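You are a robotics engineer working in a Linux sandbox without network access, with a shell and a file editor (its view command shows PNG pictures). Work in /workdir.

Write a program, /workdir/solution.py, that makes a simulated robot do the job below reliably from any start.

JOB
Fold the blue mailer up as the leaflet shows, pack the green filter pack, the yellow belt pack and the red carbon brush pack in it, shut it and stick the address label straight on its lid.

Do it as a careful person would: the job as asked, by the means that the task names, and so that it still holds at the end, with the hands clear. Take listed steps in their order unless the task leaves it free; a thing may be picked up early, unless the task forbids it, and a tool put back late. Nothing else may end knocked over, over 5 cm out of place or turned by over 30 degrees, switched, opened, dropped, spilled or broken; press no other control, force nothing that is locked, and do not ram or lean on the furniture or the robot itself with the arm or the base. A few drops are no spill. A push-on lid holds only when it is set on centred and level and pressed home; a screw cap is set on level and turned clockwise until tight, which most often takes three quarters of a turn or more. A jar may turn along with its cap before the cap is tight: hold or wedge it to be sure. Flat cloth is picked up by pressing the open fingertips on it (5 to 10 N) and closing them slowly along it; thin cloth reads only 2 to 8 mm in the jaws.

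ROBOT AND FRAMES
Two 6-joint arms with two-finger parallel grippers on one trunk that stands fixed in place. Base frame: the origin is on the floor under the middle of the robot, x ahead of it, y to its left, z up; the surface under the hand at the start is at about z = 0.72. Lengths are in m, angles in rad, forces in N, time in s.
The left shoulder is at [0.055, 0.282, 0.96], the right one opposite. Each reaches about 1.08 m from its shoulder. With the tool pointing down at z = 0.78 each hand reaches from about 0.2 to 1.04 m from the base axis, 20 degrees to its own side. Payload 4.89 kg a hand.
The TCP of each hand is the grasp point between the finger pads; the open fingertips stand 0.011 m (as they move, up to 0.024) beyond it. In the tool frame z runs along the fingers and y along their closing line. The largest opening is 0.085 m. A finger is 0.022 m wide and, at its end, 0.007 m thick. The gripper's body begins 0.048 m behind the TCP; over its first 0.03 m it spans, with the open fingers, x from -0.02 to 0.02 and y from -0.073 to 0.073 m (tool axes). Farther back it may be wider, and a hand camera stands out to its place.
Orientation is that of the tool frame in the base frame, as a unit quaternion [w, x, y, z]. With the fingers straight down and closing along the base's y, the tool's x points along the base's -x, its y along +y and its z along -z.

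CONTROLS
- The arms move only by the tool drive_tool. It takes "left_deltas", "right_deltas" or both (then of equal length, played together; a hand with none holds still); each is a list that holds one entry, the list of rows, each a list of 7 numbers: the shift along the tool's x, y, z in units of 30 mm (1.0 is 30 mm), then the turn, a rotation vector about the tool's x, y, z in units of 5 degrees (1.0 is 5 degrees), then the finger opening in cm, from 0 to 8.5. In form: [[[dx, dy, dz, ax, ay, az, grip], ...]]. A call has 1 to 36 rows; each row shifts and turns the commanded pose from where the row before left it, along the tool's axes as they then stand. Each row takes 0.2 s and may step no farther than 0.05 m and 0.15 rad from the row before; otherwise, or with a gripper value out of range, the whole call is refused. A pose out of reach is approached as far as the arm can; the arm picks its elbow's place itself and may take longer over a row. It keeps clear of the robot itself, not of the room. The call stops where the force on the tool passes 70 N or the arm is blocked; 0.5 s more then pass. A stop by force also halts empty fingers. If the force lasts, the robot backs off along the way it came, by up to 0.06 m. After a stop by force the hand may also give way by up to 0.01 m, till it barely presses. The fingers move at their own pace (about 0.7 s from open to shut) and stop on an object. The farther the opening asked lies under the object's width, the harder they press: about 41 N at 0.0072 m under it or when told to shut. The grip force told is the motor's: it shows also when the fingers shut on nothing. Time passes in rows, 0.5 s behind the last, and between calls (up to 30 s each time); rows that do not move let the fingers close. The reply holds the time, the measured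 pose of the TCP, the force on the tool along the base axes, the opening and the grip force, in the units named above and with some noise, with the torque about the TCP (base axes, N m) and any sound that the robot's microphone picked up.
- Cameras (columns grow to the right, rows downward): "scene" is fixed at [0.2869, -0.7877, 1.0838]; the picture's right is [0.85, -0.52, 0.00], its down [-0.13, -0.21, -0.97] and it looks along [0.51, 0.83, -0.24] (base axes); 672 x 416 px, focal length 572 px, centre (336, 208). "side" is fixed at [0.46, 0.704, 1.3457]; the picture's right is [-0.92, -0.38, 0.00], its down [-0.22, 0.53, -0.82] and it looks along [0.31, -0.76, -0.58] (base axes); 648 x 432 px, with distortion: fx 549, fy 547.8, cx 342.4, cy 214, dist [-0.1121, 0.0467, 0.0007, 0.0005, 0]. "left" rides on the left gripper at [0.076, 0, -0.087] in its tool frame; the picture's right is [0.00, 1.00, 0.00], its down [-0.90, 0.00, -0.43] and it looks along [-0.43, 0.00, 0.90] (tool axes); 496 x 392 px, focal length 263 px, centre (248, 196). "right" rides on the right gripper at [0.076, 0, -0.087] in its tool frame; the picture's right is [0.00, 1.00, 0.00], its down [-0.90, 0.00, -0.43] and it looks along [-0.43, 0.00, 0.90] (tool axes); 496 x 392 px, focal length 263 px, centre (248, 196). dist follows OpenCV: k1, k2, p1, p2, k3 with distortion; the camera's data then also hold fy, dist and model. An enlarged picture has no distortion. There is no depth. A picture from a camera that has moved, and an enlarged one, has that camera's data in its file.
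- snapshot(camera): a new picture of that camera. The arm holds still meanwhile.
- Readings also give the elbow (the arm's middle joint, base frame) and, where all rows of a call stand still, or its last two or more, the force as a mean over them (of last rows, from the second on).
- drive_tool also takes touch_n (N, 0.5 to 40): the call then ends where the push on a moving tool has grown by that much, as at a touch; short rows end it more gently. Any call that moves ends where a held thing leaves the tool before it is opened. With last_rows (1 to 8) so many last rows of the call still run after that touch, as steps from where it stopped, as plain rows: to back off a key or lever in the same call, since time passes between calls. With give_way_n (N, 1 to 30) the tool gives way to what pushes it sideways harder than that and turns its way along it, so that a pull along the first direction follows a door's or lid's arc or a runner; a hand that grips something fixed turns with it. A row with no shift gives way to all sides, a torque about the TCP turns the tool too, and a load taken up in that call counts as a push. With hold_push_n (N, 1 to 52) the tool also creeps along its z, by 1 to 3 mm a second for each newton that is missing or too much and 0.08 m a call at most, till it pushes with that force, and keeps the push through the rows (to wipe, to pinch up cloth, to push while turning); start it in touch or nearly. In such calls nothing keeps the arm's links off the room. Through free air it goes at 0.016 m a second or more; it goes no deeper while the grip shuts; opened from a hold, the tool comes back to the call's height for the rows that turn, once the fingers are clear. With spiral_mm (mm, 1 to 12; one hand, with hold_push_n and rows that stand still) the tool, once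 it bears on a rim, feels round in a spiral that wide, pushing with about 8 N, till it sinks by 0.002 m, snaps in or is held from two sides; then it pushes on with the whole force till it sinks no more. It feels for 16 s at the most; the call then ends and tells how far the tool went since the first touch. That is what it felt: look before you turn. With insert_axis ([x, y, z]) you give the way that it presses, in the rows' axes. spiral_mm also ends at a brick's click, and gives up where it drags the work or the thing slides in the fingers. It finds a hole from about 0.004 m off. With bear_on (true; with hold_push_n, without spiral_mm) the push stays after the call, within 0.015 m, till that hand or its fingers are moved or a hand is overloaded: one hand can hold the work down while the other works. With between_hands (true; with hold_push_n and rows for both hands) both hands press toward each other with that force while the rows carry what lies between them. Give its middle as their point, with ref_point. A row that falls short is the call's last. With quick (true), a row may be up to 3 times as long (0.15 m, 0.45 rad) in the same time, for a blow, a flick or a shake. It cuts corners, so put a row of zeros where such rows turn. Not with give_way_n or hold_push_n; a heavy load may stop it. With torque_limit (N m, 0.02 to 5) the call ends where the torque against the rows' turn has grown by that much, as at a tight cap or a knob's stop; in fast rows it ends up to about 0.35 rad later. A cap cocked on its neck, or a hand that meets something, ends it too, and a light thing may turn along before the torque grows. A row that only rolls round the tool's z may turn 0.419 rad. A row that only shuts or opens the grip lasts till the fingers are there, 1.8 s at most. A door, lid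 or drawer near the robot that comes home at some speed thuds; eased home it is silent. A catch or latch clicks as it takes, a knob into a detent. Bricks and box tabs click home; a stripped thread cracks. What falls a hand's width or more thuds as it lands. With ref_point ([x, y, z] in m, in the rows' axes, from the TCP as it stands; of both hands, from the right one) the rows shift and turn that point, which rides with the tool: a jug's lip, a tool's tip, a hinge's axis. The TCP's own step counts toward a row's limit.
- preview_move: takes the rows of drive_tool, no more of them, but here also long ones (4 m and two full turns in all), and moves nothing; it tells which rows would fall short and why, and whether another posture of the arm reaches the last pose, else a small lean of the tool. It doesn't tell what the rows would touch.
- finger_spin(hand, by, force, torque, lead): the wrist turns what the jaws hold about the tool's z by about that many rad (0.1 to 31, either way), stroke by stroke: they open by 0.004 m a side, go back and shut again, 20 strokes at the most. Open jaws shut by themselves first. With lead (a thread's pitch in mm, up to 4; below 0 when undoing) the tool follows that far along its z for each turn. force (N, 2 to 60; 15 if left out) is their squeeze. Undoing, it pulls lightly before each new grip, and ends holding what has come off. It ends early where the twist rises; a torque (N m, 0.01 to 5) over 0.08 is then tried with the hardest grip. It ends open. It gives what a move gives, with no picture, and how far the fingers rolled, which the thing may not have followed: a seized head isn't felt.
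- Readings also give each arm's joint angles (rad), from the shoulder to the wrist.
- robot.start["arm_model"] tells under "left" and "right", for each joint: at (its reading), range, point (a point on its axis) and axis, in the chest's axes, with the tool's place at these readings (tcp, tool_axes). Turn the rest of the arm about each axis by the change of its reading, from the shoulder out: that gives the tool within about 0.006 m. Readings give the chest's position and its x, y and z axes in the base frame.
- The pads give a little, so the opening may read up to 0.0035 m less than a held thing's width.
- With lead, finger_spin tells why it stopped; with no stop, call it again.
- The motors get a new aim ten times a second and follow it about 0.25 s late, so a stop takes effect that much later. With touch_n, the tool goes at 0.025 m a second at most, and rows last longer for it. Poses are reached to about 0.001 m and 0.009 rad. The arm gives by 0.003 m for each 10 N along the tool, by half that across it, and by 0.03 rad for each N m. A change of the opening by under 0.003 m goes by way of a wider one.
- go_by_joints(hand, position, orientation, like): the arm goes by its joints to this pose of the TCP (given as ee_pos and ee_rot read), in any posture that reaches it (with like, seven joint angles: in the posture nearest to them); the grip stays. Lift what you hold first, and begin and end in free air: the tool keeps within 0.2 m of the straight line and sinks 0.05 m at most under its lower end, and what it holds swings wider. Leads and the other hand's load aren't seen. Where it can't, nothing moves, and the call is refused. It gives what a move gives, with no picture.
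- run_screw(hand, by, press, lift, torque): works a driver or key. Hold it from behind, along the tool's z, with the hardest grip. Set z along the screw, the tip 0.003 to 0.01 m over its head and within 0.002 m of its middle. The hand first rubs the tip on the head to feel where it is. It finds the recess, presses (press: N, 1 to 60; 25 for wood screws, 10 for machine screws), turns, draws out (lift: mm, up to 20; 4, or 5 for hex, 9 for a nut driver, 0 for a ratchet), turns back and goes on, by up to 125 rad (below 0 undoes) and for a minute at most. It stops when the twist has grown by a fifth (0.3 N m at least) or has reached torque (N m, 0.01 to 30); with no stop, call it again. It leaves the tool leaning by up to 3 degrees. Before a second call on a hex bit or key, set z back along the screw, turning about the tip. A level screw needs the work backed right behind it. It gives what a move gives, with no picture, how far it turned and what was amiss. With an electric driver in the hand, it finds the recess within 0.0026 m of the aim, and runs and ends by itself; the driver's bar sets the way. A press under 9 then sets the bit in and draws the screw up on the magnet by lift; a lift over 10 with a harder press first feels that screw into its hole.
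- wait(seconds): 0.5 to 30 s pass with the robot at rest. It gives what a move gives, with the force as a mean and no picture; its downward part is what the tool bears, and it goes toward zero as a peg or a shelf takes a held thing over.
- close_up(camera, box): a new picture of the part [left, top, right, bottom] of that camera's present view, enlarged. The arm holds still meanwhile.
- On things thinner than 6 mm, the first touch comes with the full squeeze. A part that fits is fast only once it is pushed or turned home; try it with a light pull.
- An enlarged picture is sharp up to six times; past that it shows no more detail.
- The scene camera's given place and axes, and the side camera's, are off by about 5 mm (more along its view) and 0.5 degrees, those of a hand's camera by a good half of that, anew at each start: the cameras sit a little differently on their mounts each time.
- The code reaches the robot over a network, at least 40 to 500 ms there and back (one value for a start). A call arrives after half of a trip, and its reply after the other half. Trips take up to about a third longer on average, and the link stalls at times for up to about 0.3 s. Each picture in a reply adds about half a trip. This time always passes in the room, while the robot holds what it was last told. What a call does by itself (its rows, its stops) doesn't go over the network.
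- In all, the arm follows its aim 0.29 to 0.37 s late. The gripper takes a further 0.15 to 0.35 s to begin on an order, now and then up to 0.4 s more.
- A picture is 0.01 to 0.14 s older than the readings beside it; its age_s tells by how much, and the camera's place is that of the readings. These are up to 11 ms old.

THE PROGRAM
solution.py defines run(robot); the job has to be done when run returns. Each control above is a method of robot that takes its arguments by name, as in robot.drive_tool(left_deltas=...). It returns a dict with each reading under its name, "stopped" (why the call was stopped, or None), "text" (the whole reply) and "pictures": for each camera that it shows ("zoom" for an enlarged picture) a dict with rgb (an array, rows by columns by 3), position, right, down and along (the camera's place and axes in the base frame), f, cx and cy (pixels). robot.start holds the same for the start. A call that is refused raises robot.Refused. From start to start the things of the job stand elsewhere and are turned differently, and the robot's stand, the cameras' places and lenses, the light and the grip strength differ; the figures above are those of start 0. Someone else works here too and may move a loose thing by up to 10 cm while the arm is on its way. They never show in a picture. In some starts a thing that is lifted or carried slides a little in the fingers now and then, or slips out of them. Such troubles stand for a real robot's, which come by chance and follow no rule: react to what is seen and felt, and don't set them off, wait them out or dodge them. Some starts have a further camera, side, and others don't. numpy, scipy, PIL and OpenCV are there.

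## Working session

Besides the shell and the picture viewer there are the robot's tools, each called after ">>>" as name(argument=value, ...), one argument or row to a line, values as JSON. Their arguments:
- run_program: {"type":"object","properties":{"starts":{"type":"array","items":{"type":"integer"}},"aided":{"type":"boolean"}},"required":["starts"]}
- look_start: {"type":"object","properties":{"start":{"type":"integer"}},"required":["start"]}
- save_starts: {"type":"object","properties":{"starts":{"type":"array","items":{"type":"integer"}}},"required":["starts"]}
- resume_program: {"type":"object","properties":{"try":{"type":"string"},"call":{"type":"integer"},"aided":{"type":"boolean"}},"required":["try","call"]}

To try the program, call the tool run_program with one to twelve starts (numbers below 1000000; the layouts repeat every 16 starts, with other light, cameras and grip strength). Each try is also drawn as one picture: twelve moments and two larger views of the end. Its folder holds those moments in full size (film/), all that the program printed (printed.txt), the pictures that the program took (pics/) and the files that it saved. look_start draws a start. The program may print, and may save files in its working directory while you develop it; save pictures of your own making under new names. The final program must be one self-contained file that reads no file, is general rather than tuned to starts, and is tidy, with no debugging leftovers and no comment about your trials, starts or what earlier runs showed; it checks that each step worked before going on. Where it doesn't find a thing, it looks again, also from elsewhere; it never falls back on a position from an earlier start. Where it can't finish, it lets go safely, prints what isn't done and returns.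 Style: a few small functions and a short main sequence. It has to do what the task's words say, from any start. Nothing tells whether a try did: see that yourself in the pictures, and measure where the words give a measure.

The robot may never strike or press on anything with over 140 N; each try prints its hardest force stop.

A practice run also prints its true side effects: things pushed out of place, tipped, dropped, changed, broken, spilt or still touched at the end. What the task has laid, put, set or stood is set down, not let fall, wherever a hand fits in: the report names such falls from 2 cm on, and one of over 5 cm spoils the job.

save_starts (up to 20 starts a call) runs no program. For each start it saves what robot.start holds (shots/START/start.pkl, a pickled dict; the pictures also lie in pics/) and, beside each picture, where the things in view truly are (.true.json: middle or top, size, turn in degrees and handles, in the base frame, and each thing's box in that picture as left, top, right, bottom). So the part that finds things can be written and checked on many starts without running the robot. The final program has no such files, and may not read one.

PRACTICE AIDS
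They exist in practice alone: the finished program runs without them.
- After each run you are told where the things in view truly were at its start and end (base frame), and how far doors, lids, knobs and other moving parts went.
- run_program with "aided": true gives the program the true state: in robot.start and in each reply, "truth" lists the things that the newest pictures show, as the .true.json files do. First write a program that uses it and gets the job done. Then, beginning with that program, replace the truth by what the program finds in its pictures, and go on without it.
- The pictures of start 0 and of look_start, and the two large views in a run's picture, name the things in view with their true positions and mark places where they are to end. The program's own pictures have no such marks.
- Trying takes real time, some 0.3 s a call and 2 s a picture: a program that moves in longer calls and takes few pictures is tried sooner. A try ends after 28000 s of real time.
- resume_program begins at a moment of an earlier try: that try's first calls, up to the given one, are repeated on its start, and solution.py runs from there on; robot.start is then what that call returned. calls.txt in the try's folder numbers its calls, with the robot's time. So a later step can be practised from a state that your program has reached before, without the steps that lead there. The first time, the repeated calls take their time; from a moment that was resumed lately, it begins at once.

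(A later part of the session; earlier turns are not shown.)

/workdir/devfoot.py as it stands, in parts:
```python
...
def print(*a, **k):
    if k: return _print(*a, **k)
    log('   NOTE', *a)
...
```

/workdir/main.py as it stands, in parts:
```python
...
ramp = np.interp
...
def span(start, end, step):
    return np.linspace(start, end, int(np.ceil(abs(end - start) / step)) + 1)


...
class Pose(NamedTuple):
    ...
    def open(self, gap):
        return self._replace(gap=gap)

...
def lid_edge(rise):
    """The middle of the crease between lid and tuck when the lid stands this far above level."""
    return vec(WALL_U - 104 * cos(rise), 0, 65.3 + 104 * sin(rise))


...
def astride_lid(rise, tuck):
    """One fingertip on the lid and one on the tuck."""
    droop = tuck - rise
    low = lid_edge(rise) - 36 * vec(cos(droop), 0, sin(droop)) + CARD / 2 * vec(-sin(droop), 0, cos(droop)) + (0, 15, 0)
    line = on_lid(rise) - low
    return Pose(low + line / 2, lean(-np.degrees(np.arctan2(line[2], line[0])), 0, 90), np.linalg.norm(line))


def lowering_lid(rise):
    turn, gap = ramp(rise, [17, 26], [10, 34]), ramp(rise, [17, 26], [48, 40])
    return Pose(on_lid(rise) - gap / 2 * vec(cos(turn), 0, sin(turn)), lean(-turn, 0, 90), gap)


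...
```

```bash
cd /workdir && sed -n '/STEP 12 /,/STEP 16 /p' runs/092_start169/log.txt | cut -c1-260; ls runs/092_start169 runs/092_start169/pics | head -80; cat devfoot.py extra.py
```

```text
STEP 12 fold the right wing (call 303)
#304 t=674 fold_wing>brace:1192 L[ -3.3 103.2  63.6] F[-2.2 -0.1 30.5] g64.1
#305 t=683 attempt>fold_wing:1212 L[ -3.1 103.1  63.4] F[-1.9  0.5 29.8] g64.1 R[ 37.2 -54.4 115.2] F[-1.3  0.  -0.3] g0.0
#306 t=684 attempt>fold_wing:1212 L[ -3.1 103.   63.3] F[-1.6  0.9 29.6] g64.1 R[ 37.2 -54.4 115.2] F[-1.8 -0.2 -0.6] g0.0
#307 t=686 attempt>fold_wing:1213 L[ -3.  102.9  63.5] F[-1.9 -0.2 29.6] g64.1 R[  -9.8 -162.   154.8] F[ 0.7 -0.4 -0.1] g0.0
#308 t=690 fold_wing>release_brace:1196 L[-41.6 185.5 254.2] F[ 0.6 -0.2 -0.2] g85.0
#309 t=693 measure>look_round:551 L[-41.8 185.8 254.6] F[-0.6 -0.7  0.1] g85.0 R[ -37.9 -184.4  252.4] F[ 0.2  0.8 -0.8] g84.7
#312 t=697 measure>look_round:551 L[ 21.2 169.4 249.9] F[0.1 0.3 0. ] g85.0 R[  18.4 -170.5  250.7] F[ 0.3  0.8 -0.3] g84.7
#315 t=701 measure>measure:623 L[-39.  185.8 254.7] F[-0.1 -0.3  0.6] g85.0 R[ -39.4 -185.4  255.6] F[-1.  -0.7 -0.5] g84.7
   measure 0.88 moved [0.9 0.6] 0.4 z 720.0 F=90 B=90 RWg=92
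   real 688
STEP 13 fold the tuck (call 315)
#316 t=708 fold_tuck>brace:1192 L[ -1.8 103.   63.1] F[-5.6  0.7 29.4] g64.5
#317 t=714 attempt>fold_tuck:1238 L[ -1.7 102.7  63.1] F[-3.9  0.1 29.3] g63.9 R[ 54.8 -50.3 198. ] F[-0.8  1.7 -0.1] g3.5
#318 t=722 attempt>fold_tuck:1241 L[ -1.2 103.   63.1] F[-2.8  0.1 29.7] g63.9 R[118.3 -49.  129.8] F[0.5 3.  3.2] g3.5
#319 t=723 attempt>fold_tuck:1241 L[ -1.1 103.1  63.1] F[-2.6  0.  29.6] g63.9 R[118.3 -49.1 129.7] F[0.2 2.  3.9] g3.5
#320 t=730 attempt>fold_tuck:1243 L[ -1.2 103.   63. ] F[-2.2  0.7 29.6] g63.9 R[ -28.7 -110.9  250.5] F[ 0.1 -0.  -0.3] g30.0
#321 t=734 fold_tuck>release_brace:1196 L[-39.8 183.9 254. ] F[-0.3 -0.9  0.9] g85.0
#322 t=739 measure>look_round:551 L[-39.9 183.8 254.2] F[-0.8 -0.1  0.2] g85.0 R[ -39.6 -185.4  254.8] F[ 1.1 -0.   0. ] g85.0
#325 t=743 measure>look_round:551 L[ 20.9 171.6 249.3] F[-0.2  0.4  0. ] g85.0 R[  19.6 -169.4  250. ] F[0.7 0.2 0. ] g85.0
#328 t=747 measure>measure:623 L[-40.1 184.1 255.3] F[ 0.5 -0.5  0.2] g85.0 R[ -40.1 -185.2  255. ] F[-0.5  0.3 -0.7] g85.0
   measure 0.87 moved [ 1.9 -0.7] 0.3 z 720.0 F=90 B=84 T=76 L=0
   real 742
STEP 14 tuck the lid in (call 328)
#329 t=753 tuck_lid_in>brace:1192 L[ -2.9 102.1  63.5] F[-3.1  0.8 28.7] g63.5
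#330 t=760 attempt>tuck_lid_in:1273 L[ -2.7 102.3  63.6] F[-3.   0.4 27.6] g64.1 R[-28.8  15.2 139.6] F[2.8 0.1 0.6] g61.0
#331 t=766 attempt>tuck_lid_in:1274 L[ -2.8 102.4  63.2] F[-2.7  0.3 27.6] g63.4 R[-27.6  15.1  87.6] F[-1.7 -1.1  1.5] g43.0
#332 t=770 attempt>tuck_lid_in:1277 L[ -2.7 102.6  63.3] F[-3.2  0.3 28.4] g63.8 R[-40.4  15.3  75.3] F[0.7 0.4 1.9] g47.9
#333 t=774 attempt>tuck_lid_in:1278 L[ -2.6 102.6  63.3] F[-3.5  0.2 27.9] g63.8 R[-41.  -66.  172.7] F[-0.9  0.3  0.2] g85.0
#334 t=777 tuck_lid_in>release_brace:1196 L[-40.9 184.4 255. ] F[ 0.2 -1.3  0.2] g85.0
#335 t=782 measure>look_round:551 L[-40.9 184.2 255. ] F[ 0.3 -0.2  0.2] g85.0 R[ -39.  -185.9  254.5] F[ 0.3 -0.1  0.2] g85.0
#338 t=786 measure>look_round:551 L[ 19.  170.1 250.3] F[-0.2 -0.1  0.1] g85.0 R[  18.9 -169.2  251. ] F[-0.  -0.4 -0.6] g85.0
#341 t=789 measure>measure:623 L[-38.1 185.1 254.7] F[-0.1 -0.5 -0.9] g85.0 R[ -40.5 -185.8  254.4] F[ 0.3 -0.   0.1] g85.0
   measure 0.92 moved [-0.1  0.3] -0.4 z 720.0 F=91 B=90 T=70 L=43
   NOTE Trouble: the lid crease stands at 43 degrees
#342 t=794 attempt>let_go:1429 L[-40.5 189.4 368.4] F[-0.1 -0.6  0.4] g85.0
#343 t=797 attempt>let_go:1429 R[ -39.1 -190.2  368.8] F[ 0.2  0.1 -0.4] g85.0
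#344 t=798 measure>look_round:551 L[-41.  185.3 252.9] F[-0.2  0.4  0.1] g85.0 R[ -38.8 -184.6  253.8] F[-0.5  0.   0.2] g85.0
#347 t=802 measure>look_round:551 L[ 20.6 170.  251.5] F[-0.1 -0.2 -0.4] g85.0 R[  20.7 -169.5  252.1] F[ 0.6 -0.   0. ] g85.0
#350 t=806 measure>measure:623 L[-39.8 184.5 254.5] F[ 0.1 -0.5 -0.3] g85.0 R[ -40.1 -186.4  254.6] F[-1.6 -0.3  1.3] g85.0
   measure 0.89 moved [0.1 0. ] -0.0 z 720.0 F=91 B=91 T=72 L=41
#351 t=813 tuck_lid_in>brace:1192 L[ -3.6 102.9  63.2] F[-5.  -0.1 27. ] g64.4
#352 t=820 attempt>tuck_lid_in:1273 L[ -3.4 102.4  63.1] F[-3.7 -0.1 27.5] g64.4 R[-27.8  16.2 137.7] F[-0.  -0.6  0.5] g60.1
#353 t=824 attempt>tuck_lid_in:1274 L[ -3.2 102.5  63.1] F[-4.1  0.9 27.3] g64.4 R[-26.   14.7  87.3] F[-2.5  0.5  1.5] g39.4
#354 t=828 attempt>tuck_lid_in:1277 L[ -3.1 102.6  63. ] F[-2.8  0.9 27.7] g64.1 R[-39.5  15.   72.9] F[ 0.2 -1.4  3.3] g48.6
#355 t=831 attempt>tuck_lid_in:1278 L[ -2.9 102.7  63. ] F[-2.5  0.7 27.2] g64.4 R[-40.5 -64.  172. ] F[ 0.3 -0.8 -0.4] g84.9
#356 t=835 tuck_lid_in>release_brace:1196 L[-40.  184.8 255.6] F[-0.2  0.1  0.1] g85.0
#357 t=838 measure>look_round:551 L[-39.9 184.9 255.3] F[-0.3 -0.5 -0.7] g85.0 R[ -39.4 -184.6  254.1] F[ 0.9 -0.3 -0.2] g84.9
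#360 t=843 measure>look_round:551 L[ 19.6 169.3 249.8] F[-0.4  0.6 -0.4] g85.0 R[  20.  -169.6  249.9] F[-0.2 -0.1 -0.2] g84.9
#363 t=847 measure>measure:623 L[-39.7 184.8 255.5] F[ 0.1  0.3 -0.8] g85.0 R[ -40.9 -186.7  255.9] F[-1.2  0.7  0.1] g84.9
   measure 0.79 moved [1.3 0.6] -0.0 z 720.1 F=89 B=92 T=92 L=78
   real 862
STEP 15 press the lid shut (call 363)
#364 t=854 attempt>press_lid:1285 R[-31.9  -1.2  94.7] F[ 0.   0.3 -1. ] g0.1
#365 t=858 attempt>press_lid:1286 R[-32.9  -1.3  62. ] F[-1.6 -0.1  7.4] g0.1
#366 t=861 attempt>press_lid:1287 R[-31.9  -1.   90.9] F[-0.9  0.8  0.3] g0.1
#367 t=863 attempt>press_lid:1288 R[-33.2  -1.5  65.6] F[-0.6  0.2  0.1] g0.1
#368 t=865 attempt>press_lid:1290 R[-33.2 -60.8 168.4] F[ 0.1 -0.9 -0.7] g0.1
#369 t=869 measure>look_round:551 L[-39.4 184.3 255.1] F[-0.9 -0.3  0.3] g85.0 R[ -41.3 -184.4  255.8] F[-0.3  0.7 -0.3] g84.9
#372 t=873 measure>look_round:551 L[ 19.6 171.  249.9] F[-1.2 -0.3 -0.4] g85.0 R[  19.8 -171.7  249.5] F[ 0.2 -0.5  0.4] g84.9
#375 t=876 measure>measure:623 L[-39.8 184.5 255.8] F[ 0.3 -0.8  0.1] g85.0 R[ -39.1 -184.6  255.3] F[0.1 0.2 0.3] g84.9
   measure 0.91 moved [-0.5 -1.4] 0.1 z 720.1 F=89 B=90 T=89 L=83
   real 888
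STEP 16 peel the label (call 375)
runs/092_start169:
calls.txt
film
film.png
log.txt
marks.pkl
pics
printed.txt
snap_002.pkl
snap_003.pkl
snap_005.pkl
snap_006.pkl
snap_008.pkl
snap_009.pkl
snap_011.pkl
snap_012.pkl
snap_016.pkl
snap_017.pkl
snap_019.pkl
snap_020.pkl
snap_023.pkl
snap_024.pkl
snap_026.pkl
snap_027.pkl
snap_030.pkl
snap_031.pkl
snap_037.pkl
snap_038.pkl
snap_040.pkl
snap_041.pkl
snap_044.pkl
snap_045.pkl
snap_051.pkl
snap_052.pkl
snap_054.pkl
snap_055.pkl
snap_058.pkl
snap_059.pkl
snap_061.pkl
snap_062.pkl
snap_074.pkl
snap_075.pkl
snap_077.pkl
snap_078.pkl
snap_092.pkl
snap_093.pkl
snap_095.pkl
snap_096.pkl
snap_107.pkl
snap_108.pkl
snap_110.pkl
snap_111.pkl
snap_122.pkl
snap_123.pkl
snap_125.pkl
snap_126.pkl
snap_137.pkl
snap_138.pkl
snap_140.pkl
snap_141.pkl
snap_163.pkl
snap_164.pkl
snap_166.pkl
snap_167.pkl
snap_190.pkl
snap_191.pkl
snap_193.pkl
snap_194.pkl
snap_205.pkl
snap_206.pkl
snap_208.pkl
snap_209.pkl
snap_212.pkl
snap_214.pkl
snap_217.pkl
snap_226.pkl
snap_231.pkl
snap_232.pkl
snap_234.pkl
snap_235.pkl

# ======== development harness (not part of the final program)
import pickle, glob, time, sys, traceback
np.set_printoptions(precision=1, suppress=True, linewidth=200)
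LOG = open('log.txt', 'w'); T0 = time.time()
def log(*a): print(*a, file=LOG); LOG.flush()
TRIES = 3
Cell.force = lambda self, side: np.array(self.reading[HAND[side] + '_ft_force'], float)
_print = print
def print(*a, **k):
    if k: return _print(*a, **k)
    log('   NOTE', *a)
def short(n): return ''.join(w[0] for w in n.split()).upper()+('g' if 'wing' in n else '')
class Spy:
    def __init__(s, robot):
        s.r = robot; s.start = robot.start; s.Refused = robot.Refused; s.n = 0; s.T = {}; s.cell = None; s.t = 0; s.shots = 0; s.truth(robot.start)
    def truth(s, st):
        for t in st.get('truth') or []: s.T[t['name']] = t; t['n'] = s.n
    def __getattr__(s, name):
        def call(**k):
            out = getattr(s.r, name)(**k); s.n += 1; s.truth(out); c = s.cell
            fr = [f for f in traceback.extract_stack()[:-1] if f.name not in ('move', 'move_both', 'look_from', 'views', '<listcomp>', '<lambda>', '<dictcomp>')]
            tag = f'{fr[-2].name}>{fr[-1].name}:{fr[-1].lineno}'
            if name == 'snapshot':
                pickle.dump(dict(picture=out['pictures'][k['camera']], reading={a: b for a, b in c.reading.items() if a not in ('pictures', 'truth', 'arm_model')}, truth=out.get('truth'), state=state(c), tag=tag, camera=k['camera']), open(f'snap_{s.n:03d}.pkl', 'wb'))
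            if 't' in out:
                old = c.reading; c.reading = out; s.t = out['t']
                extra = [l[:110] for l in out['text'].split('\n') if not l.startswith(('t:', 'left_', 'right_', 'chest', 'left joints', 'right joints', 'stops so far'))]
                f = c.box or Frame(0, 0, 720, 0)
                log(f"#{s.n} t={out['t']:.0f} {tag}", *[f"{HAND[h][0].upper()}{f.local(c.hand(h).tip)} F{rot_z(-f.yaw)@c.force(h)} g{c.gap(h):.1f}" for h in SIDES if HAND[h]+'_deltas' in k or np.linalg.norm(c.force(h)) > 6], *extra)
                c.reading = old
            return out
        return call
    def report(s, what=''):
        c = s.cell; m = s.T.get('blue mailer'); o = f'   == {what} #{s.n} real {time.time()-T0:.0f} box {np.array(c.box) if c.box else None} ' + ' '.join(f'{short(k)}={v:.0f}' for k, v in c.angles.items())
        if m and c.box:
            o += f"\n      TRUE off {c.box.local(np.array(m['centre'])*1000)-(0,0,1.5)} yaw {wrap(m['yaw']+90-c.box.yaw):.1f} tilt {m['tilt']} " + ' '.join(sorted(f"{short(n[12:])}={t['now']:.0f}" for n, t in s.T.items() if 'now' in t and s.n-t['n'] < 2 and abs(t['now']) > 2.5))
        log(o)
def state(c): return pickle.loads(pickle.dumps({k: plain(v) for k, v in c.__dict__.items() if k not in ('robot', 'reading', 'move')}))
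def plain(v):
    if isinstance(v, (Frame, Pose)): return (type(v).__name__, tuple(v))
    if isinstance(v, dict): return {k: plain(x) for k, x in v.items()}
    return v
def unplain(v):
    if isinstance(v, tuple) and len(v) == 2 and isinstance(v[0], str) and v[0] in ('Frame', 'Pose'): return globals()[v[0]](*v[1])
    if isinstance(v, dict): return {k: unplain(x) for k, x in v.items()}
    return v
def run(robot):
    global SPY
    SPY = spy = Spy(robot); marks = {}; first = 0
    if RESUME:
        marks = pickle.load(open(f'/workdir/runs/{RESUME[0]}/marks.pkl', 'rb')); first = RESUME[1]
        cell = Cell.__new__(Cell); spy.n, st, cell.reading = marks[first]; cell.__dict__.update(unplain(st)); cell.robot = spy
    else: cell = Cell(spy)
    spy.cell = cell
    for i, (name, step, expected) in list(enumerate(JOB))[first:LAST]:
        marks[i] = (spy.n, state(cell), {a: b for a, b in cell.reading.items() if a not in ('pictures', 'truth', 'arm_model')}); pickle.dump(marks, open('marks.pkl', 'wb'))
        log(f'STEP {i} {name} (call {spy.n})')
        try:
            if not any(attempt(cell, step, expected) for _ in range(TRIES)): raise Trouble('gave up')
        except Exception:
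            log('FAILED', traceback.format_exc()[-900:]); spy.report('failed'); spy.snapshot(camera='left'); spy.snapshot(camera='right'); spy.report('failed'); _print('failed at', i, name); return
        log(f'   real {time.time()-T0:.0f}')
    marks[LAST or len(JOB)] = (spy.n, state(cell), {a: b for a, b in cell.reading.items() if a not in ('pictures', 'truth', 'arm_model')}); pickle.dump(marks, open('marks.pkl', 'wb'))
    extra(cell, spy)
def extra(cell, spy): pass
_inside=packs_inside
def packs_inside(cell):
    r=_inside(cell); o='   packs '+' '.join(f'{k[0]}{np.array(v)[[0,1,3]]}' for k,v in r.items())
    if SPY.T:
        b=true_box(SPY); o+=' TRUE '+' '.join(f"{n[0]}{b.local(np.array(t['centre'])*1000)[:2]}" for n,t in SPY.T.items() if 'pack' in n and SPY.n-t['n']<1)+f' box {cell.box.local(b[:3])[:2]}'
    log(o); return r
def true_angles(spy):
    T={n[12:].replace(' wall top',' top').replace(' wall','').replace('lid wing','wing').replace(' flap',''): t for n,t in spy.T.items() if 'now' in t and spy.n-t['n']<2}
    A={k:t['now'] for k,t in T.items()}; b=true_box(spy)
    def el(k,sg):
        a=rot_z(-b.yaw)@T[k]['axis']*(1 if 'left' in k else -1)*sg; return np.degrees(np.arctan2(a[2],a[0]*sg))
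    for k in T:
        for w,sg in (('front',-1),('back',1)):
            if w+' ear' in k and w not in A: A[w]=el(k,sg)
    for k in T:
        if 'wing' in k and 'lid' not in A and 'back' in A: A['lid']=wrap(el(k,1)-A['back'])
    return A
def true_box(spy):
    m=spy.T['blue mailer']; ys=[]
    for n,t in spy.T.items():
        if 'outer wall' in n and spy.n-t['n']<2: sg=1 if 'left' in n else -1; ys.append(np.degrees(np.arctan2(sg*t['axis'][1],sg*t['axis'][0])))
    return Frame(m['centre'][0]*1000,m['centre'][1]*1000,720,np.mean(ys+[wrap(m['yaw']+90)]))
_measure=measure; _fit=fit_mailer; MATCH=[]
def fit_mailer(*a,**k): r=_fit(*a,**k); MATCH.append(round(float(r[2]),2)); return r
def measure(cell,expected=(),**k):
    before=cell.box; MATCH.clear(); spy=SPY
    try: _measure(cell,expected,**k)
    except Trouble: log('   measure FAILED',MATCH); raise
    m=max(MATCH[-3:])
    if len(MATCH)>3: log('   NOTE matches',MATCH)
    o=f'   measure {m:.2f} moved {before.local(cell.box[:3])[:2]} {cell.box.yaw-before.yaw:.1f} z {cell.box.z:.1f} '
    if spy.T:
        b=true_box(spy); A=true_angles(spy); e=cell.box.local(b[:3]); o+=f'ERR {e[:2]} {b.yaw-cell.box.yaw:.1f} '+' '.join(f"{short(k)}={v:.0f}/{A.get(k,-99):.0f}" for k,v in cell.angles.items() if k in expected or k in ('front','back') or abs(v-A.get(k,v))>8)
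        o+=' | '+' '.join(f'{short(k)}={v:.0f}' for k,v in A.items() if k not in cell.angles and abs(v)>3)
        if OVERRIDE:
            if np.hypot(*e[:2])>3 or abs(b.yaw-cell.box.yaw)>1.5: cell.box=b._replace(z=cell.box.z); o+=' OVERRIDE'
            cell.angles.update({k:v for k,v in A.items() if k in cell.angles or abs(v)>3})
    else: o+=' '.join(f"{short(k)}={v:.0f}" for k,v in cell.angles.items() if k in expected or k in ('front','back'))
    log(o); return m
OVERRIDE=False
def midstep(robot,run_,step,gaps):
    global SPY
    SPY=spy=Spy(robot); marks=pickle.load(open(f'/workdir/runs/{run_}/marks.pkl','rb'))
    cell=Cell.__new__(Cell); _,st,_=marks[step]; cell.__dict__.update(unplain(st)); cell.robot=spy; cell.reading=robot.start; spy.cell=cell
    cell.aim={s:cell.hand(s,g) for s,g in zip(SIDES,gaps)}; return cell
def peek(cell,tag='',p=(0,-90,45),half=80,cams=('scene',),keys=None):
    import json
    for cam in cams:
        if cam in HAND.values(): SPY.snapshot(camera=cam); continue
        c=CAMS[cam]; P=cell.box.world(p)/1000-c['position']; z=P@c['along']; u=c['cx']+c['f']*(P@c['right'])/z; v=c['cy']+c['f']*(P@c['down'])/z; k=c['f']*half/1000/z
        SPY.close_up(camera=cam,box=[int(max(0,u-k*1.3)),int(max(0,v-k)),int(min(c['W'],u+k*1.3)),int(min(c['H'],v+k))])
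    A=true_angles(SPY); b=true_box(SPY)
    log(f'     PEEK {tag} box {cell.box.local(b[:3])[:2]} {b.yaw-cell.box.yaw:.1f}',*[f'{short(k)}={v:.0f}' for k,v in sorted(A.items()) if abs(v)>3 and (not keys or any(x in k for x in keys))])
def cams_of(run_):
    import json; from PIL import Image
    global CAMS; CAMS={}
    for n in ('scene','side'):
        for f in glob.glob(f'/workdir/runs/{run_}/pics/000_{n}.json'):
            c=json.load(open(f)); c={k:np.array(v) if isinstance(v,list) else v for k,v in c.items()}; c['W'],c['H']=Image.open(f[:-4]+'png').size; CAMS[n]=c
```

```bash
cd /workdir && diff good_089.py main.py
```

```text
550,551c550,551
< def look_round(cell, which, frame):
<     return cell.look_from({side: lookout(side, which) for side in SIDES}, frame)
---
> def look_round(cell, which, frame, sides=SIDES):
>     return cell.look_from({side: lookout(side, which) for side in sides}, frame)
619c619
< def measure(cell, expected=()):
---
> def measure(cell, expected=(), sides=SIDES):
622,623c622,623
<         before, views = cell.box, look_round(cell, 0, cell.box) + look_round(cell, 1, cell.box)
<         cell.move_both({side: [lookout(side)] for side in SIDES})
---
>         before, views = cell.box, look_round(cell, 0, cell.box, sides) + look_round(cell, 1, cell.box, sides)
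>         cell.move_both({side: [lookout(side)] for side in sides})
626c626
<         box, angles, match = max([first] + [fit(box.shifted(u, 0)) for u in (-8, 8) if match < 0.8], key=lambda found: found[2])
---
>         box, angles, match = max([first] + [fit(box.shifted(u, 0)) for u in (-8, 8) if match < 0.87], key=lambda found: found[2])
692a693,697
> def lies_at(cell, place, most_u, most_v, most_turn):
>     u, v, _ = place.local(cell.box[:3])
>     return abs(u) < most_u and abs(v) < most_v and abs(wrap(cell.box.yaw - place.yaw)) < most_turn
> 
> 
694c699
<     goal = cell.workplace = choose_workplace(cell)
---
>     goal = choose_workplace(cell)
698,699c703
<         u, v, _ = goal.local(cell.box[:3])
<         if abs(u) < 6 and abs(v) < 15 and abs(wrap(cell.box.yaw - goal.yaw)) < 3:
---
>         if lies_at(cell, goal, 6, 15, 3):
700a705
>             cell.workplace = goal
1116,1117c1121,1122
< def shove(cell, colour, pack, side):
<     """Push a pack toward a side wall; draw it there if no finger fits behind it."""
---
> def shove(cell, colour, pack, side, room):
>     """Push a pack toward a side wall; draw it there if no finger fits into the room behind it."""
1119c1124,1125
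<     start, end = (Pose(vec(PACK_U, v, 8), lean(-10)) for v in (pack.y - side * (width / 2 + 17), side * (PACK_EDGE - width - 13)))
---
>     start, end = (Pose(vec(PACK_U, v, 8), lean(-10))
>                   for v in (pack.y - side * (width + min(room, 34)) / 2, side * (PACK_EDGE - width - 11.5)))
1144a1151
>         edges = [inside[colour].y - side * PACKS[colour][1] / 2 for colour, side in sides]
1148c1155
<             shove(cell, *short[-1])
---
>             shove(cell, *short[-1], room=edges[1] - edges[0] if len(edges) > 1 else np.inf)
1155c1162
<             place_pack(cell, missing[0], np.mean([inside[colour].y - side * PACKS[colour][1] / 2 for colour, side in sides]), 16.5)
---
>             place_pack(cell, missing[0], np.mean(edges), 16.5)
1184,1185c1191,1192
<     top = Pose(vec(-4, side * 104, 64), lean(0, side * 26, -side * 90), 62)
<     cell.move(side, top.by(0, side * 70, 60), top.by(0, side * 8, 15), *[top.by(0, 0, 6)] * 2, top.by(0, 0, -12).slow(3), rest=1)
---
>     top = Pose(vec(-4, side * 103.3, 64), lean(0, side * 26, -side * 90), 62)
>     cell.move(side, top.by(0, side * 70, 60), top.by(0, side * 8, 15), *[top.by(0, 0, 6)] * 2, top.by(0, 0, -16).slow(3), rest=1)
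1263c1270,1271
<             for t in span(0.2, 1, 0.045)]
---
>             for t in span(0.28, 1, 0.045)]
>     free = lowering_lid(8).by(0, 0, 25)
1265,1266c1273,1276
<     cell.move(RIGHT, draw[0].by(0, -150, 70), draw[0].by(0, 0, 65), *draw, curl[0], rest=1)
<     cell.move(RIGHT, *curl, rest=1)
---
>     cell.move(RIGHT, draw[0].by(0, -150, 70), draw[0].by(0, 0, 65), *draw, draw[-1].by(3, 0, -3).open(60), rest=4)
>     cell.move(RIGHT, curl[0].slow(6), *curl, rest=1)
>     if cell.gap(RIGHT) > curl[-1].gap + 6:
>         raise Trouble("the tuck does not curl in")
1268c1278
<     cell.move(RIGHT, lowering_lid(8).by(0, 0, 25).slow(5), lowering_lid(8).by(0, -80, 100))
---
>     cell.move(RIGHT, free.slow(5), *[free.open(85)] * 4, free.by(0, -80, 75).open(85))
1326,1330c1336,1343
< def lay_label(cell):
<     """Lower the label onto the lid; the left hand pins it there while the right one lets go."""
<     place = cell.box.shifted(0, LABEL_V, RIM - 0.5)
<     corner, middle = on_corner(), Pose(vec(5, 5, 0), lean(0, 25, -90))
<     cell.move(RIGHT, corner.by(0, 0, 100), corner.by(0, 0, 60), frame=place, rest=2)
---
> def label_place(cell):
>     return cell.box.shifted(0, LABEL_V, RIM - 0.5)
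> 
> 
> def hover_label(cell):
>     """Hold the label over the lid, and see that it is in the fingers and where the mailer now lies."""
>     place = label_place(cell)
>     cell.move(RIGHT, on_corner().by(0, 0, 100), on_corner().by(0, 0, 60), frame=place, rest=2)
1335a1349,1360
>     x, match = refine([view], "blue", placed(mailer_faces(cell.angles)), cell.box, (10, 10, 0.1, 5))
>     if match > 0.57:
>         cell.box = Frame(*x)
>     else:
>         cell.move(RIGHT, on_corner().by(0, -200, 150), frame=place)
>         measure(cell, sides=[LEFT])
> 
> 
> def lay_label(cell):
>     """Lower the label onto the lid; the left hand pins it there while the right one lets go."""
>     hover_label(cell)
>     place, corner, middle = label_place(cell), on_corner(), Pose(vec(5, 5, 0), lean(0, 25, -90))
1408,1409c1433,1434
<     """Carry the mailer back if it has been pushed out of place and its front wall is free to grip."""
<     if cell.angles.get("front", 0) < 75 or cell.angles.get("left wing", 0) > 45:
---
>     """Take the mailer back if it has been pushed out of place and no wing is in the hand's way."""
>     if not cell.workplace or cell.angles.get("left wing", 0) > 45:
1411c1436,1439
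<     if not near(cell.workplace, 25)(cell.box) or abs(wrap(cell.box.yaw - cell.workplace.yaw)) > 7:
---
>     if cell.angles.get("front", 0) < 75:
>         if not lies_at(cell, cell.workplace, 12, 25, 6):
>             slide_to_edge(cell)
>     elif not lies_at(cell, cell.workplace, 22, 25, 7):
```

```bash
cd /workdir && for R in runs/08[89]_* runs/09[12]_*; do echo == $R; sed -n '/STEP 13 /,/STEP 15 /p' $R/log.txt | grep -E "attempt>tuck_lid_in|measure [0-9]|NOTE" | sed -E 's/t=[0-9]+ attempt>//; s/L\[[^]]*\] F\[[^]]*\] g[0-9.]+ //' | cut -c1-120; done
```

```text
== runs/088_start135
#355 tuck_lid_in:1260 R[-18.8  13.3 133.7] F[ 1.4 -0.3  2.2] g59.7
#356 tuck_lid_in:1261 R[-28.8  15.3  88.3] F[0.9 2.  2.1] g39.9
#357 tuck_lid_in:1262 R[-42.5  15.5  75. ] F[-1.  -0.4  2.4] g48.9
#358 tuck_lid_in:1263 R[-40.  -66.4 172.8] F[-1.3 -0.9 -0.3] g48.2
   measure 0.80 moved [0.6 0.4] 0.0 z 720.2 F=89 B=92 T=92 L=71
   measure 0.89 moved [ 0.1 -0.8] -0.0 z 720.2 F=88 B=90 T=90 L=83
== runs/088_start136
#328 tuck_lid_in:1260 R[-17.   16.6 132.5] F[1.6 1.1 1.9] g59.5
#329 tuck_lid_in:1261 R[-26.2  15.2  87.9] F[ 0.5 -1.   2.7] g38.6
#330 tuck_lid_in:1262 R[-41.4  15.3  73.4] F[ 1.4 -0.6  2. ] g48.5
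#331 tuck_lid_in:1263 R[-40.5 -64.1 171.2] F[-0.1 -0.4  0. ] g47.8
   measure 0.83 moved [0.9 0.3] -0.2 z 720.1 F=89 B=92 T=92 L=74
   measure 0.91 moved [-1.2 -0.5] 0.0 z 720.1 F=89 B=90 T=89 L=83
== runs/088_start139
#316 tuck_lid_in:1260 R[-16.9  16.2 133.5] F[ 1.1 -0.3  1.6] g59.5
#317 tuck_lid_in:1261 R[-26.9  15.7  88.8] F[ 0.3 -1.5  2. ] g39.7
#318 tuck_lid_in:1262 R[-41.1  16.1  73.2] F[-0.1 -1.5  3.3] g48.2
#319 tuck_lid_in:1263 R[-41.2 -64.7 173.9] F[-0.4  0.1  0. ] g48.2
   measure 0.79 moved [1.  0.1] -0.1 z 719.9 F=90 B=92 T=92 L=73
   measure 0.85 moved [-0.9  0.2] 0.0 z 720.0 F=88 B=91 T=90 L=82
== runs/088_start140
#325 tuck_lid_in:1260 R[-14.5  16.3 134. ] F[ 1.3 -0.7  2.3] g59.6
#326 tuck_lid_in:1261 R[-25.   15.8  88.6] F[-0.8 -0.1  2.8] g39.5
#327 tuck_lid_in:1262 R[-39.4  15.7  75. ] F[1.8 0.9 2.1] g48.7
#328 tuck_lid_in:1263 R[-41.2 -65.3 173.6] F[-0.1 -0.6 -0.5] g48.7
   measure 0.81 moved [0.6 0.5] -0.2 z 720.0 F=89 B=92 T=92 L=71
   measure 0.92 moved [-1.  -0.8] 0.0 z 720.1 F=88 B=90 T=90 L=83
== runs/088_start141
#307 tuck_lid_in:1260 R[-17.7  14.6 132.8] F[0.3 0.2 1.8] g59.7
#308 tuck_lid_in:1261 R[-27.2  15.   88.3] F[0.7 0.1 2.2] g40.5
#309 tuck_lid_in:1262 R[-41.7  14.6  73.1] F[ 0.8 -0.1  1.7] g49.0
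#310 tuck_lid_in:1263 R[-39.7 -64.4 173.1] F[-1.  -0.8 -0.2] g48.5
   measure 0.80 moved [0.8 1. ] -0.2 z 720.2 F=89 B=92 T=92 L=73
   measure 0.86 moved [-0.1 -0.9] -0.0 z 720.2 F=88 B=91 T=89 L=85
== runs/088_start142
#293 tuck_lid_in:1260 R[-17.3  12.3 133.5] F[0.8 0.8 2.7] g59.6
#294 tuck_lid_in:1261 R[-26.7  14.3  87.8] F[-0.6 -2.6  3.6] g40.1
#295 tuck_lid_in:1262 R[-41.4  14.4  74.2] F[0.9 1.1 1.9] g48.8
#296 tuck_lid_in:1263 R[-40.2 -65.3 169.8] F[ 0.2 -0.6  0. ] g48.2
   measure 0.88 moved [1.2 0.3] -0.2 z 719.9 F=89 B=92 T=92 L=73
   measure 0.90 moved [-0.7 -0.4] 0.0 z 719.9 F=89 B=90 T=89 L=83
== runs/088_start143
#292 tuck_lid_in:1260 R[-17.6  14.4 133. ] F[ 0.8 -0.4  2.5] g59.8
#293 tuck_lid_in:1261 R[-26.5  15.3  87.8] F[0.9 1.3 1.9] g38.5
#294 tuck_lid_in:1262 R[-41.1  15.7  73.4] F[-0.5 -0.2  2.3] g48.0
#295 tuck_lid_in:1263 R[-41.3 -64.6 170.5] F[ 0.5 -0.3  0. ] g48.0
   measure 0.87 moved [0.8 0.3] -0.4 z 720.0 F=90 B=92 T=92 L=73
   measure 0.89 moved [-0.9 -0.7] 0.1 z 720.0 F=88 B=91 T=90 L=83
== runs/088_start144
#306 tuck_lid_in:1260 R[-16.3  15.5 134.4] F[1.1 0.1 2.3] g59.6
#307 tuck_lid_in:1261 R[-26.2  14.8  88.8] F[-1.   2.9  2.8] g40.3
#308 tuck_lid_in:1262 R[-38.6  14.5  74.2] F[1.1 0.9 1.7] g48.3
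#309 tuck_lid_in:1263 R[-39.3 -63.9 172.9] F[1. 0. 0.] g47.8
   measure 0.78 moved [0.6 0.2] -0.3 z 720.0 F=89 B=92 T=92 L=71
   measure 0.79 moved [3.7 4.3] -0.1 z 720.0 F=88 B=92 T=87 L=92
== runs/089_start145
   measure 0.83 moved [ 2.  -0.4] 0.5 z 720.0 F=90 B=84 T=61 L=1
#338 tuck_lid_in:1265 R[-16.4  15.7 131.6] F[2.5 1.  0.5] g59.8
#339 tuck_lid_in:1266 R[-25.   15.4  87.5] F[-1.3  0.4  3.3] g39.6
#340 tuck_lid_in:1267 R[-39.7  15.2  73.1] F[1.9 0.  2.3] g48.6
#341 tuck_lid_in:1268 R[-42.7 -64.  170. ] F[-0.1 -0.4  0.3] g48.4
   measure 0.83 moved [0.5 0.4] -0.3 z 720.0 F=89 B=92 T=92 L=73
== runs/089_start146
   measure 0.89 moved [1.2 2.5] 0.6 z 720.0 F=90 B=87 T=75 L=-2
#338 tuck_lid_in:1265 R[-16.5  14.4 132.9] F[0.9 0.1 2.3] g59.6
#339 tuck_lid_in:1266 R[-26.2  15.1  87.9] F[ 0.2 -0.4  2.8] g40.4
#340 tuck_lid_in:1267 R[-41.5  14.5  74.5] F[1.7 0.8 2.3] g49.0
#341 tuck_lid_in:1268 R[-39.3 -64.8 172. ] F[-0.   0.2 -0.5] g48.4
   measure 0.81 moved [ 0.3 -0.2] -0.4 z 720.0 F=90 B=92 T=92 L=74
== runs/089_start147
   measure 0.88 moved [ 2.3 -0.2] 0.9 z 720.1 F=90 B=86 T=78 L=-3
#313 tuck_lid_in:1265 R[-18.5  14.2 132.1] F[0.7 0.3 2. ] g59.8
#314 tuck_lid_in:1266 R[-26.7  13.6  87.9] F[0.2 0.9 1.9] g40.6
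#315 tuck_lid_in:1267 R[-41.1  14.1  74. ] F[0.2 0.1 1.9] g48.2
#316 tuck_lid_in:1268 R[-40.6 -64.8 172.1] F[ 0.3 -0.2  0. ] g47.8
   measure 0.79 moved [0.5 0.8] -0.2 z 720.1 F=89 B=92 T=92 L=72
== runs/089_start148
   measure 0.93 moved [-3.1 -1.8] 3.8 z 720.2 F=91 B=82 T=68 L=3
#361 tuck_lid_in:1265 R[-10.4  16.8 140.2] F[7.4 0.9 9.3] g73.3
#362 tuck_lid_in:1266 R[-24.5  16.4  94.4] F[5.  0.3 8.5] g57.5
#363 tuck_lid_in:1267 R[-41.3  16.5  90.6] F[-8.9 -3.4 19.7] g78.3
#364 tuck_lid_in:1268 R[-39.  -15.2 127.3] F[-0.2 -2.8  5.2] g53.8 stopped in row 8 (left hand): the held thing left the
#365 tuck_lid_in:1268 R[-43.  -62.5 170.4] F[ 0.1 -0.  -2.2] g53.8
   NOTE matches [0.59, 0.86, 0.85, 0.79, 0.88, 0.84]
   measure 0.88 moved [-43.8 -79.9] -4.0 z 720.2 F=91 B=90 T=67 L=30
   NOTE Trouble: the lid crease stands at 30 degrees
   measure 0.91 moved [ 0.1 -0.2] -0.1 z 720.2 F=91 B=91 T=69 L=29
#391 tuck_lid_in:1265 R[-16.9  15.9 132.6] F[0.  0.8 0.5] g59.4
#392 tuck_lid_in:1266 R[-27.3  15.9  88. ] F[-2.3  1.1  2.6] g39.7
#393 tuck_lid_in:1267 R[-40.4  15.8  73.1] F[ 1.1 -0.2  2.4] g48.3
#394 tuck_lid_in:1268 R[-40.6 -61.2 172.1] F[ 0.1 -0.7 -0.1] g47.7
   measure 0.80 moved [0.3 0.3] -0.0 z 720.2 F=89 B=92 T=92 L=78
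== runs/089_start149
   measure 0.84 moved [ 1.3 -3.8] 1.4 z 720.0 F=90 B=84 T=77 L=-2
#311 tuck_lid_in:1265 R[-16.2  13.2 132.8] F[1.2 0.9 1.6] g59.9
#312 tuck_lid_in:1266 R[-27.2  13.7  86.2] F[-1.5  0.1  3.1] g40.1
#313 tuck_lid_in:1267 R[-39.8  13.   72.3] F[ 0.7 -0.9  3.1] g48.5
#314 tuck_lid_in:1268 R[-37.6 -66.9 170.2] F[-0.2  0.6 -0.2] g47.9
   measure 0.81 moved [0.6 0.7] -0.2 z 720.1 F=89 B=92 T=92 L=73
== runs/089_start150
   measure 0.90 moved [ 2.6 -0.8] 1.2 z 720.1 F=90 B=84 T=77 L=0
#333 tuck_lid_in:1265 R[-14.8  14.8 131.6] F[ 2.3 -0.5  0.9] g60.2
#334 tuck_lid_in:1266 R[-25.1  15.3  86.7] F[-1.9 -0.5  1.8] g37.4
#335 tuck_lid_in:1267 R[-39.3  15.1  73.4] F[0.1 1.2 2.8] g48.5
#336 tuck_lid_in:1268 R[-40.5 -65.2 172.9] F[ 0.1 -0.3  0.4] g48.1
   measure 0.80 moved [0.4 0.3] -0.4 z 720.1 F=89 B=92 T=92 L=73
== runs/089_start153
   measure 0.88 moved [ 1.3 -1.3] 0.4 z 720.1 F=90 B=84 T=77 L=-1
#375 tuck_lid_in:1265 R[-15.8  15.  132.2] F[ 1.  -1.1  3.3] g59.5
#376 tuck_lid_in:1266 R[-25.4  14.7  87.5] F[-2.3  1.3  2.8] g40.5
#377 tuck_lid_in:1267 R[-39.6  15.   72.4] F[-0.   1.6  3.4] g48.7
#378 tuck_lid_in:1268 R[-39.5 -65.2 172.4] F[-0.1 -1.1  1.3] g48.7
   measure 0.79 moved [0.3 0.5] -0.3 z 720.1 F=89 B=92 T=92 L=73
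== runs/089_start154
   measure 0.88 moved [ 2.  -0.9] 0.7 z 719.7 F=91 B=83 T=77 L=1
#307 tuck_lid_in:1265 R[-17.   15.1 131.5] F[ 2.  -1.7  1.9] g59.7
#308 tuck_lid_in:1266 R[-26.   15.9  86.9] F[0.3 0.7 2. ] g40.3
#309 tuck_lid_in:1267 R[-40.3  16.4  73.1] F[ 1.1 -0.5  1.5] g48.8
#310 tuck_lid_in:1268 R[-39.7 -64.5 171.6] F[-0.   0.1  0.4] g48.4
   measure 0.79 moved [0.7 0.9] -0.1 z 719.8 F=90 B=92 T=92 L=74
== runs/091_start148
== runs/092_start161
   measure 0.91 moved [2.1 0.1] 0.4 z 720.1 F=90 B=87 T=75 L=-3
#337 tuck_lid_in:1273 R[-28.6  14.6 139.4] F[3.2 0.1 0. ] g60.7
#338 tuck_lid_in:1274 R[-27.2  15.8  88.4] F[-0.8 -0.4  3.1] g40.0
#339 tuck_lid_in:1277 R[-41.3  15.2  75.2] F[-0.  -1.   2.9] g48.2
#340 tuck_lid_in:1278 R[-40.8 -65.3 173.2] F[0.1 0.3 0.9] g85.0
   measure 0.79 moved [1.  0.9] -0.4 z 720.1 F=89 B=92 T=92 L=73
== runs/092_start169
   measure 0.87 moved [ 1.9 -0.7] 0.3 z 720.0 F=90 B=84 T=76 L=0
#330 tuck_lid_in:1273 R[-28.8  15.2 139.6] F[2.8 0.1 0.6] g61.0
#331 tuck_lid_in:1274 R[-27.6  15.1  87.6] F[-1.7 -1.1  1.5] g43.0
#332 tuck_lid_in:1277 R[-40.4  15.3  75.3] F[0.7 0.4 1.9] g47.9
#333 tuck_lid_in:1278 R[-41.  -66.  172.7] F[-0.9  0.3  0.2] g85.0
   measure 0.92 moved [-0.1  0.3] -0.4 z 720.0 F=91 B=90 T=70 L=43
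   NOTE Trouble: the lid crease stands at 43 degrees
   measure 0.89 moved [0.1 0. ] -0.0 z 720.0 F=91 B=91 T=72 L=41
#352 tuck_lid_in:1273 R[-27.8  16.2 137.7] F[-0.  -0.6  0.5] g60.1
#353 tuck_lid_in:1274 R[-26.   14.7  87.3] F[-2.5  0.5  1.5] g39.4
#354 tuck_lid_in:1277 R[-39.5  15.   72.9] F[ 0.2 -1.4  3.3] g48.6
#355 tuck_lid_in:1278 R[-40.5 -64.  172. ] F[ 0.3 -0.8 -0.4] g84.9
   measure 0.79 moved [1.3 0.6] -0.0 z 720.1 F=89 B=92 T=92 L=78
== runs/092_start172
```

```bash
cd /workdir && python3 - <<'E'
import main as m, numpy as np
np.set_printoptions(precision=1,suppress=True)
for t in m.span(0.28,1,0.09):
    r,k=m.ramp(t,[0,0.4,0.8,1],[60,45,35,26]), m.ramp(t,[0,0.8,1],[50,118,116])
    p=m.astride_lid(r,k); print(round(t,2),round(r,1),round(k,1),p.tip,round(p.gap,1), p.axes[:,2])
for r in m.span(26,8,3):
    p=m.lowering_lid(r); print(r,p.tip,p.gap,m.lid_edge(r))
E
ls runs/092_start169/film; sed -n 320,345p runs/092_start169/calls.txt | cut -c1-150
```

```text
0.28 49.5 73.8 [-19.3  15.  125.6] 57.0 [-0.2  0.  -1. ]
0.37 46.1 81.4 [-21.5  15.  119.1] 54.3 [-0.1  0.  -1. ]
0.46 43.5 89.1 [-22.4  15.  113.7] 51.3 [ 0.1  0.  -1. ]
0.55 41.2 96.8 [-22.4  15.  109.1] 48.1 [ 0.2  0.  -1. ]
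0.64 39.0 104.4 [-22.   15.  104.9] 44.7 [ 0.3  0.  -1. ]
0.73 36.8 112.0 [-21.3  15.  101. ] 41.1 [ 0.4  0.  -0.9]
0.82 34.1 117.8 [-21.1  15.   97.2] 38.3 [ 0.5  0.  -0.9]
0.91 30.0 116.9 [-23.4  15.   91.8] 38.7 [ 0.5  0.  -0.8]
1.0 26.0 116.0 [-25.4  15.   86.3] 39.2 [ 0.6  0.  -0.8]
26.0 [-26.   15.   86.6] 40.0 [-39.8   0.  110.9]
23.0 [-30.2  15.   85.1] 42.666666666666664 [-42.    0.  105.9]
20.0 [-34.1  15.   84. ] 45.333333333333336 [-44.    0.  100.9]
17.0 [-37.4  15.   83.3] 48.0 [-45.8   0.   95.7]
14.0 [-38.5  15.   79.8] 48.0 [-47.2   0.   90.5]
11.0 [-39.3  15.   76.2] 48.0 [-48.4   0.   85.1]
8.0 [-40.   15.   72.5] 48.0 [-49.3   0.   79.8]
00_0s.png
01_49s.png
02_73s.png
03_116s.png
04_168s.png
05_244s.png
06_304s.png
07_430s.png
08_592s.png
09_770s.png
10_858s.png
11_971s.png
320 730.4 s drive_tool
321 733.9 s drive_tool
322 738.8 s drive_tool
323 739.1 s snapshot
324 739.4 s snapshot
325 742.9 s drive_tool
326 743.1 s snapshot
327 743.4 s snapshot
328 746.6 s drive_tool
329 753.1 s drive_tool
330 760.3 s drive_tool
331 765.9 s drive_tool
332 769.7 s drive_tool
333 773.7 s drive_tool
334 777.3 s drive_tool
335 781.5 s drive_tool
336 781.7 s snapshot
337 782.0 s snapshot
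338 785.5 s drive_tool
339 785.7 s snapshot
340 786.0 s snapshot
341 789.3 s drive_tool
342 793.6 s drive_tool
343 796.9 s drive_tool
344 798.5 s drive_tool
345 798.7 s snapshot
```

```bash
cd /workdir && python3 - <<'E'
from PIL import Image
a=Image.open('runs/092_start169/film/09_770s.png'); print(a.size)
import glob
print(sorted(glob.glob('runs/092_start169/pics/*'))[-60:][:60:2])
E
```

```text
(640, 400)
['runs/092_start169/pics/374_left.json', 'runs/092_start169/pics/375_right.json', 'runs/092_start169/pics/385_left.json', 'runs/092_start169/pics/386_right.json', 'runs/092_start169/pics/388_left.json', 'runs/092_start169/pics/389_right.json', 'runs/092_start169/pics/394_left.json', 'runs/092_start169/pics/395_right.json', 'runs/092_start169/pics/397_left.json', 'runs/092_start169/pics/398_right.json', 'runs/092_start169/pics/408_left.json', 'runs/092_start169/pics/409_right.json', 'runs/092_start169/pics/411_left.json', 'runs/092_start169/pics/412_right.json', 'runs/092_start169/pics/421_left.json', 'runs/092_start169/pics/422_right.json', 'runs/092_start169/pics/424_left.json', 'runs/092_start169/pics/425_right.json', 'runs/092_start169/pics/428_right.json', 'runs/092_start169/pics/430_right.json', 'runs/092_start169/pics/433_right.json', 'runs/092_start169/pics/436_left.json', 'runs/092_start169/pics/440_left.json', 'runs/092_start169/pics/442_left.json', 'runs/092_start169/pics/445_left.json', 'runs/092_start169/pics/447_left.json', 'runs/092_start169/pics/455_left.json', 'runs/092_start169/pics/456_right.json', 'runs/092_start169/pics/464_left.json', 'runs/092_start169/pics/465_right.json']
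```

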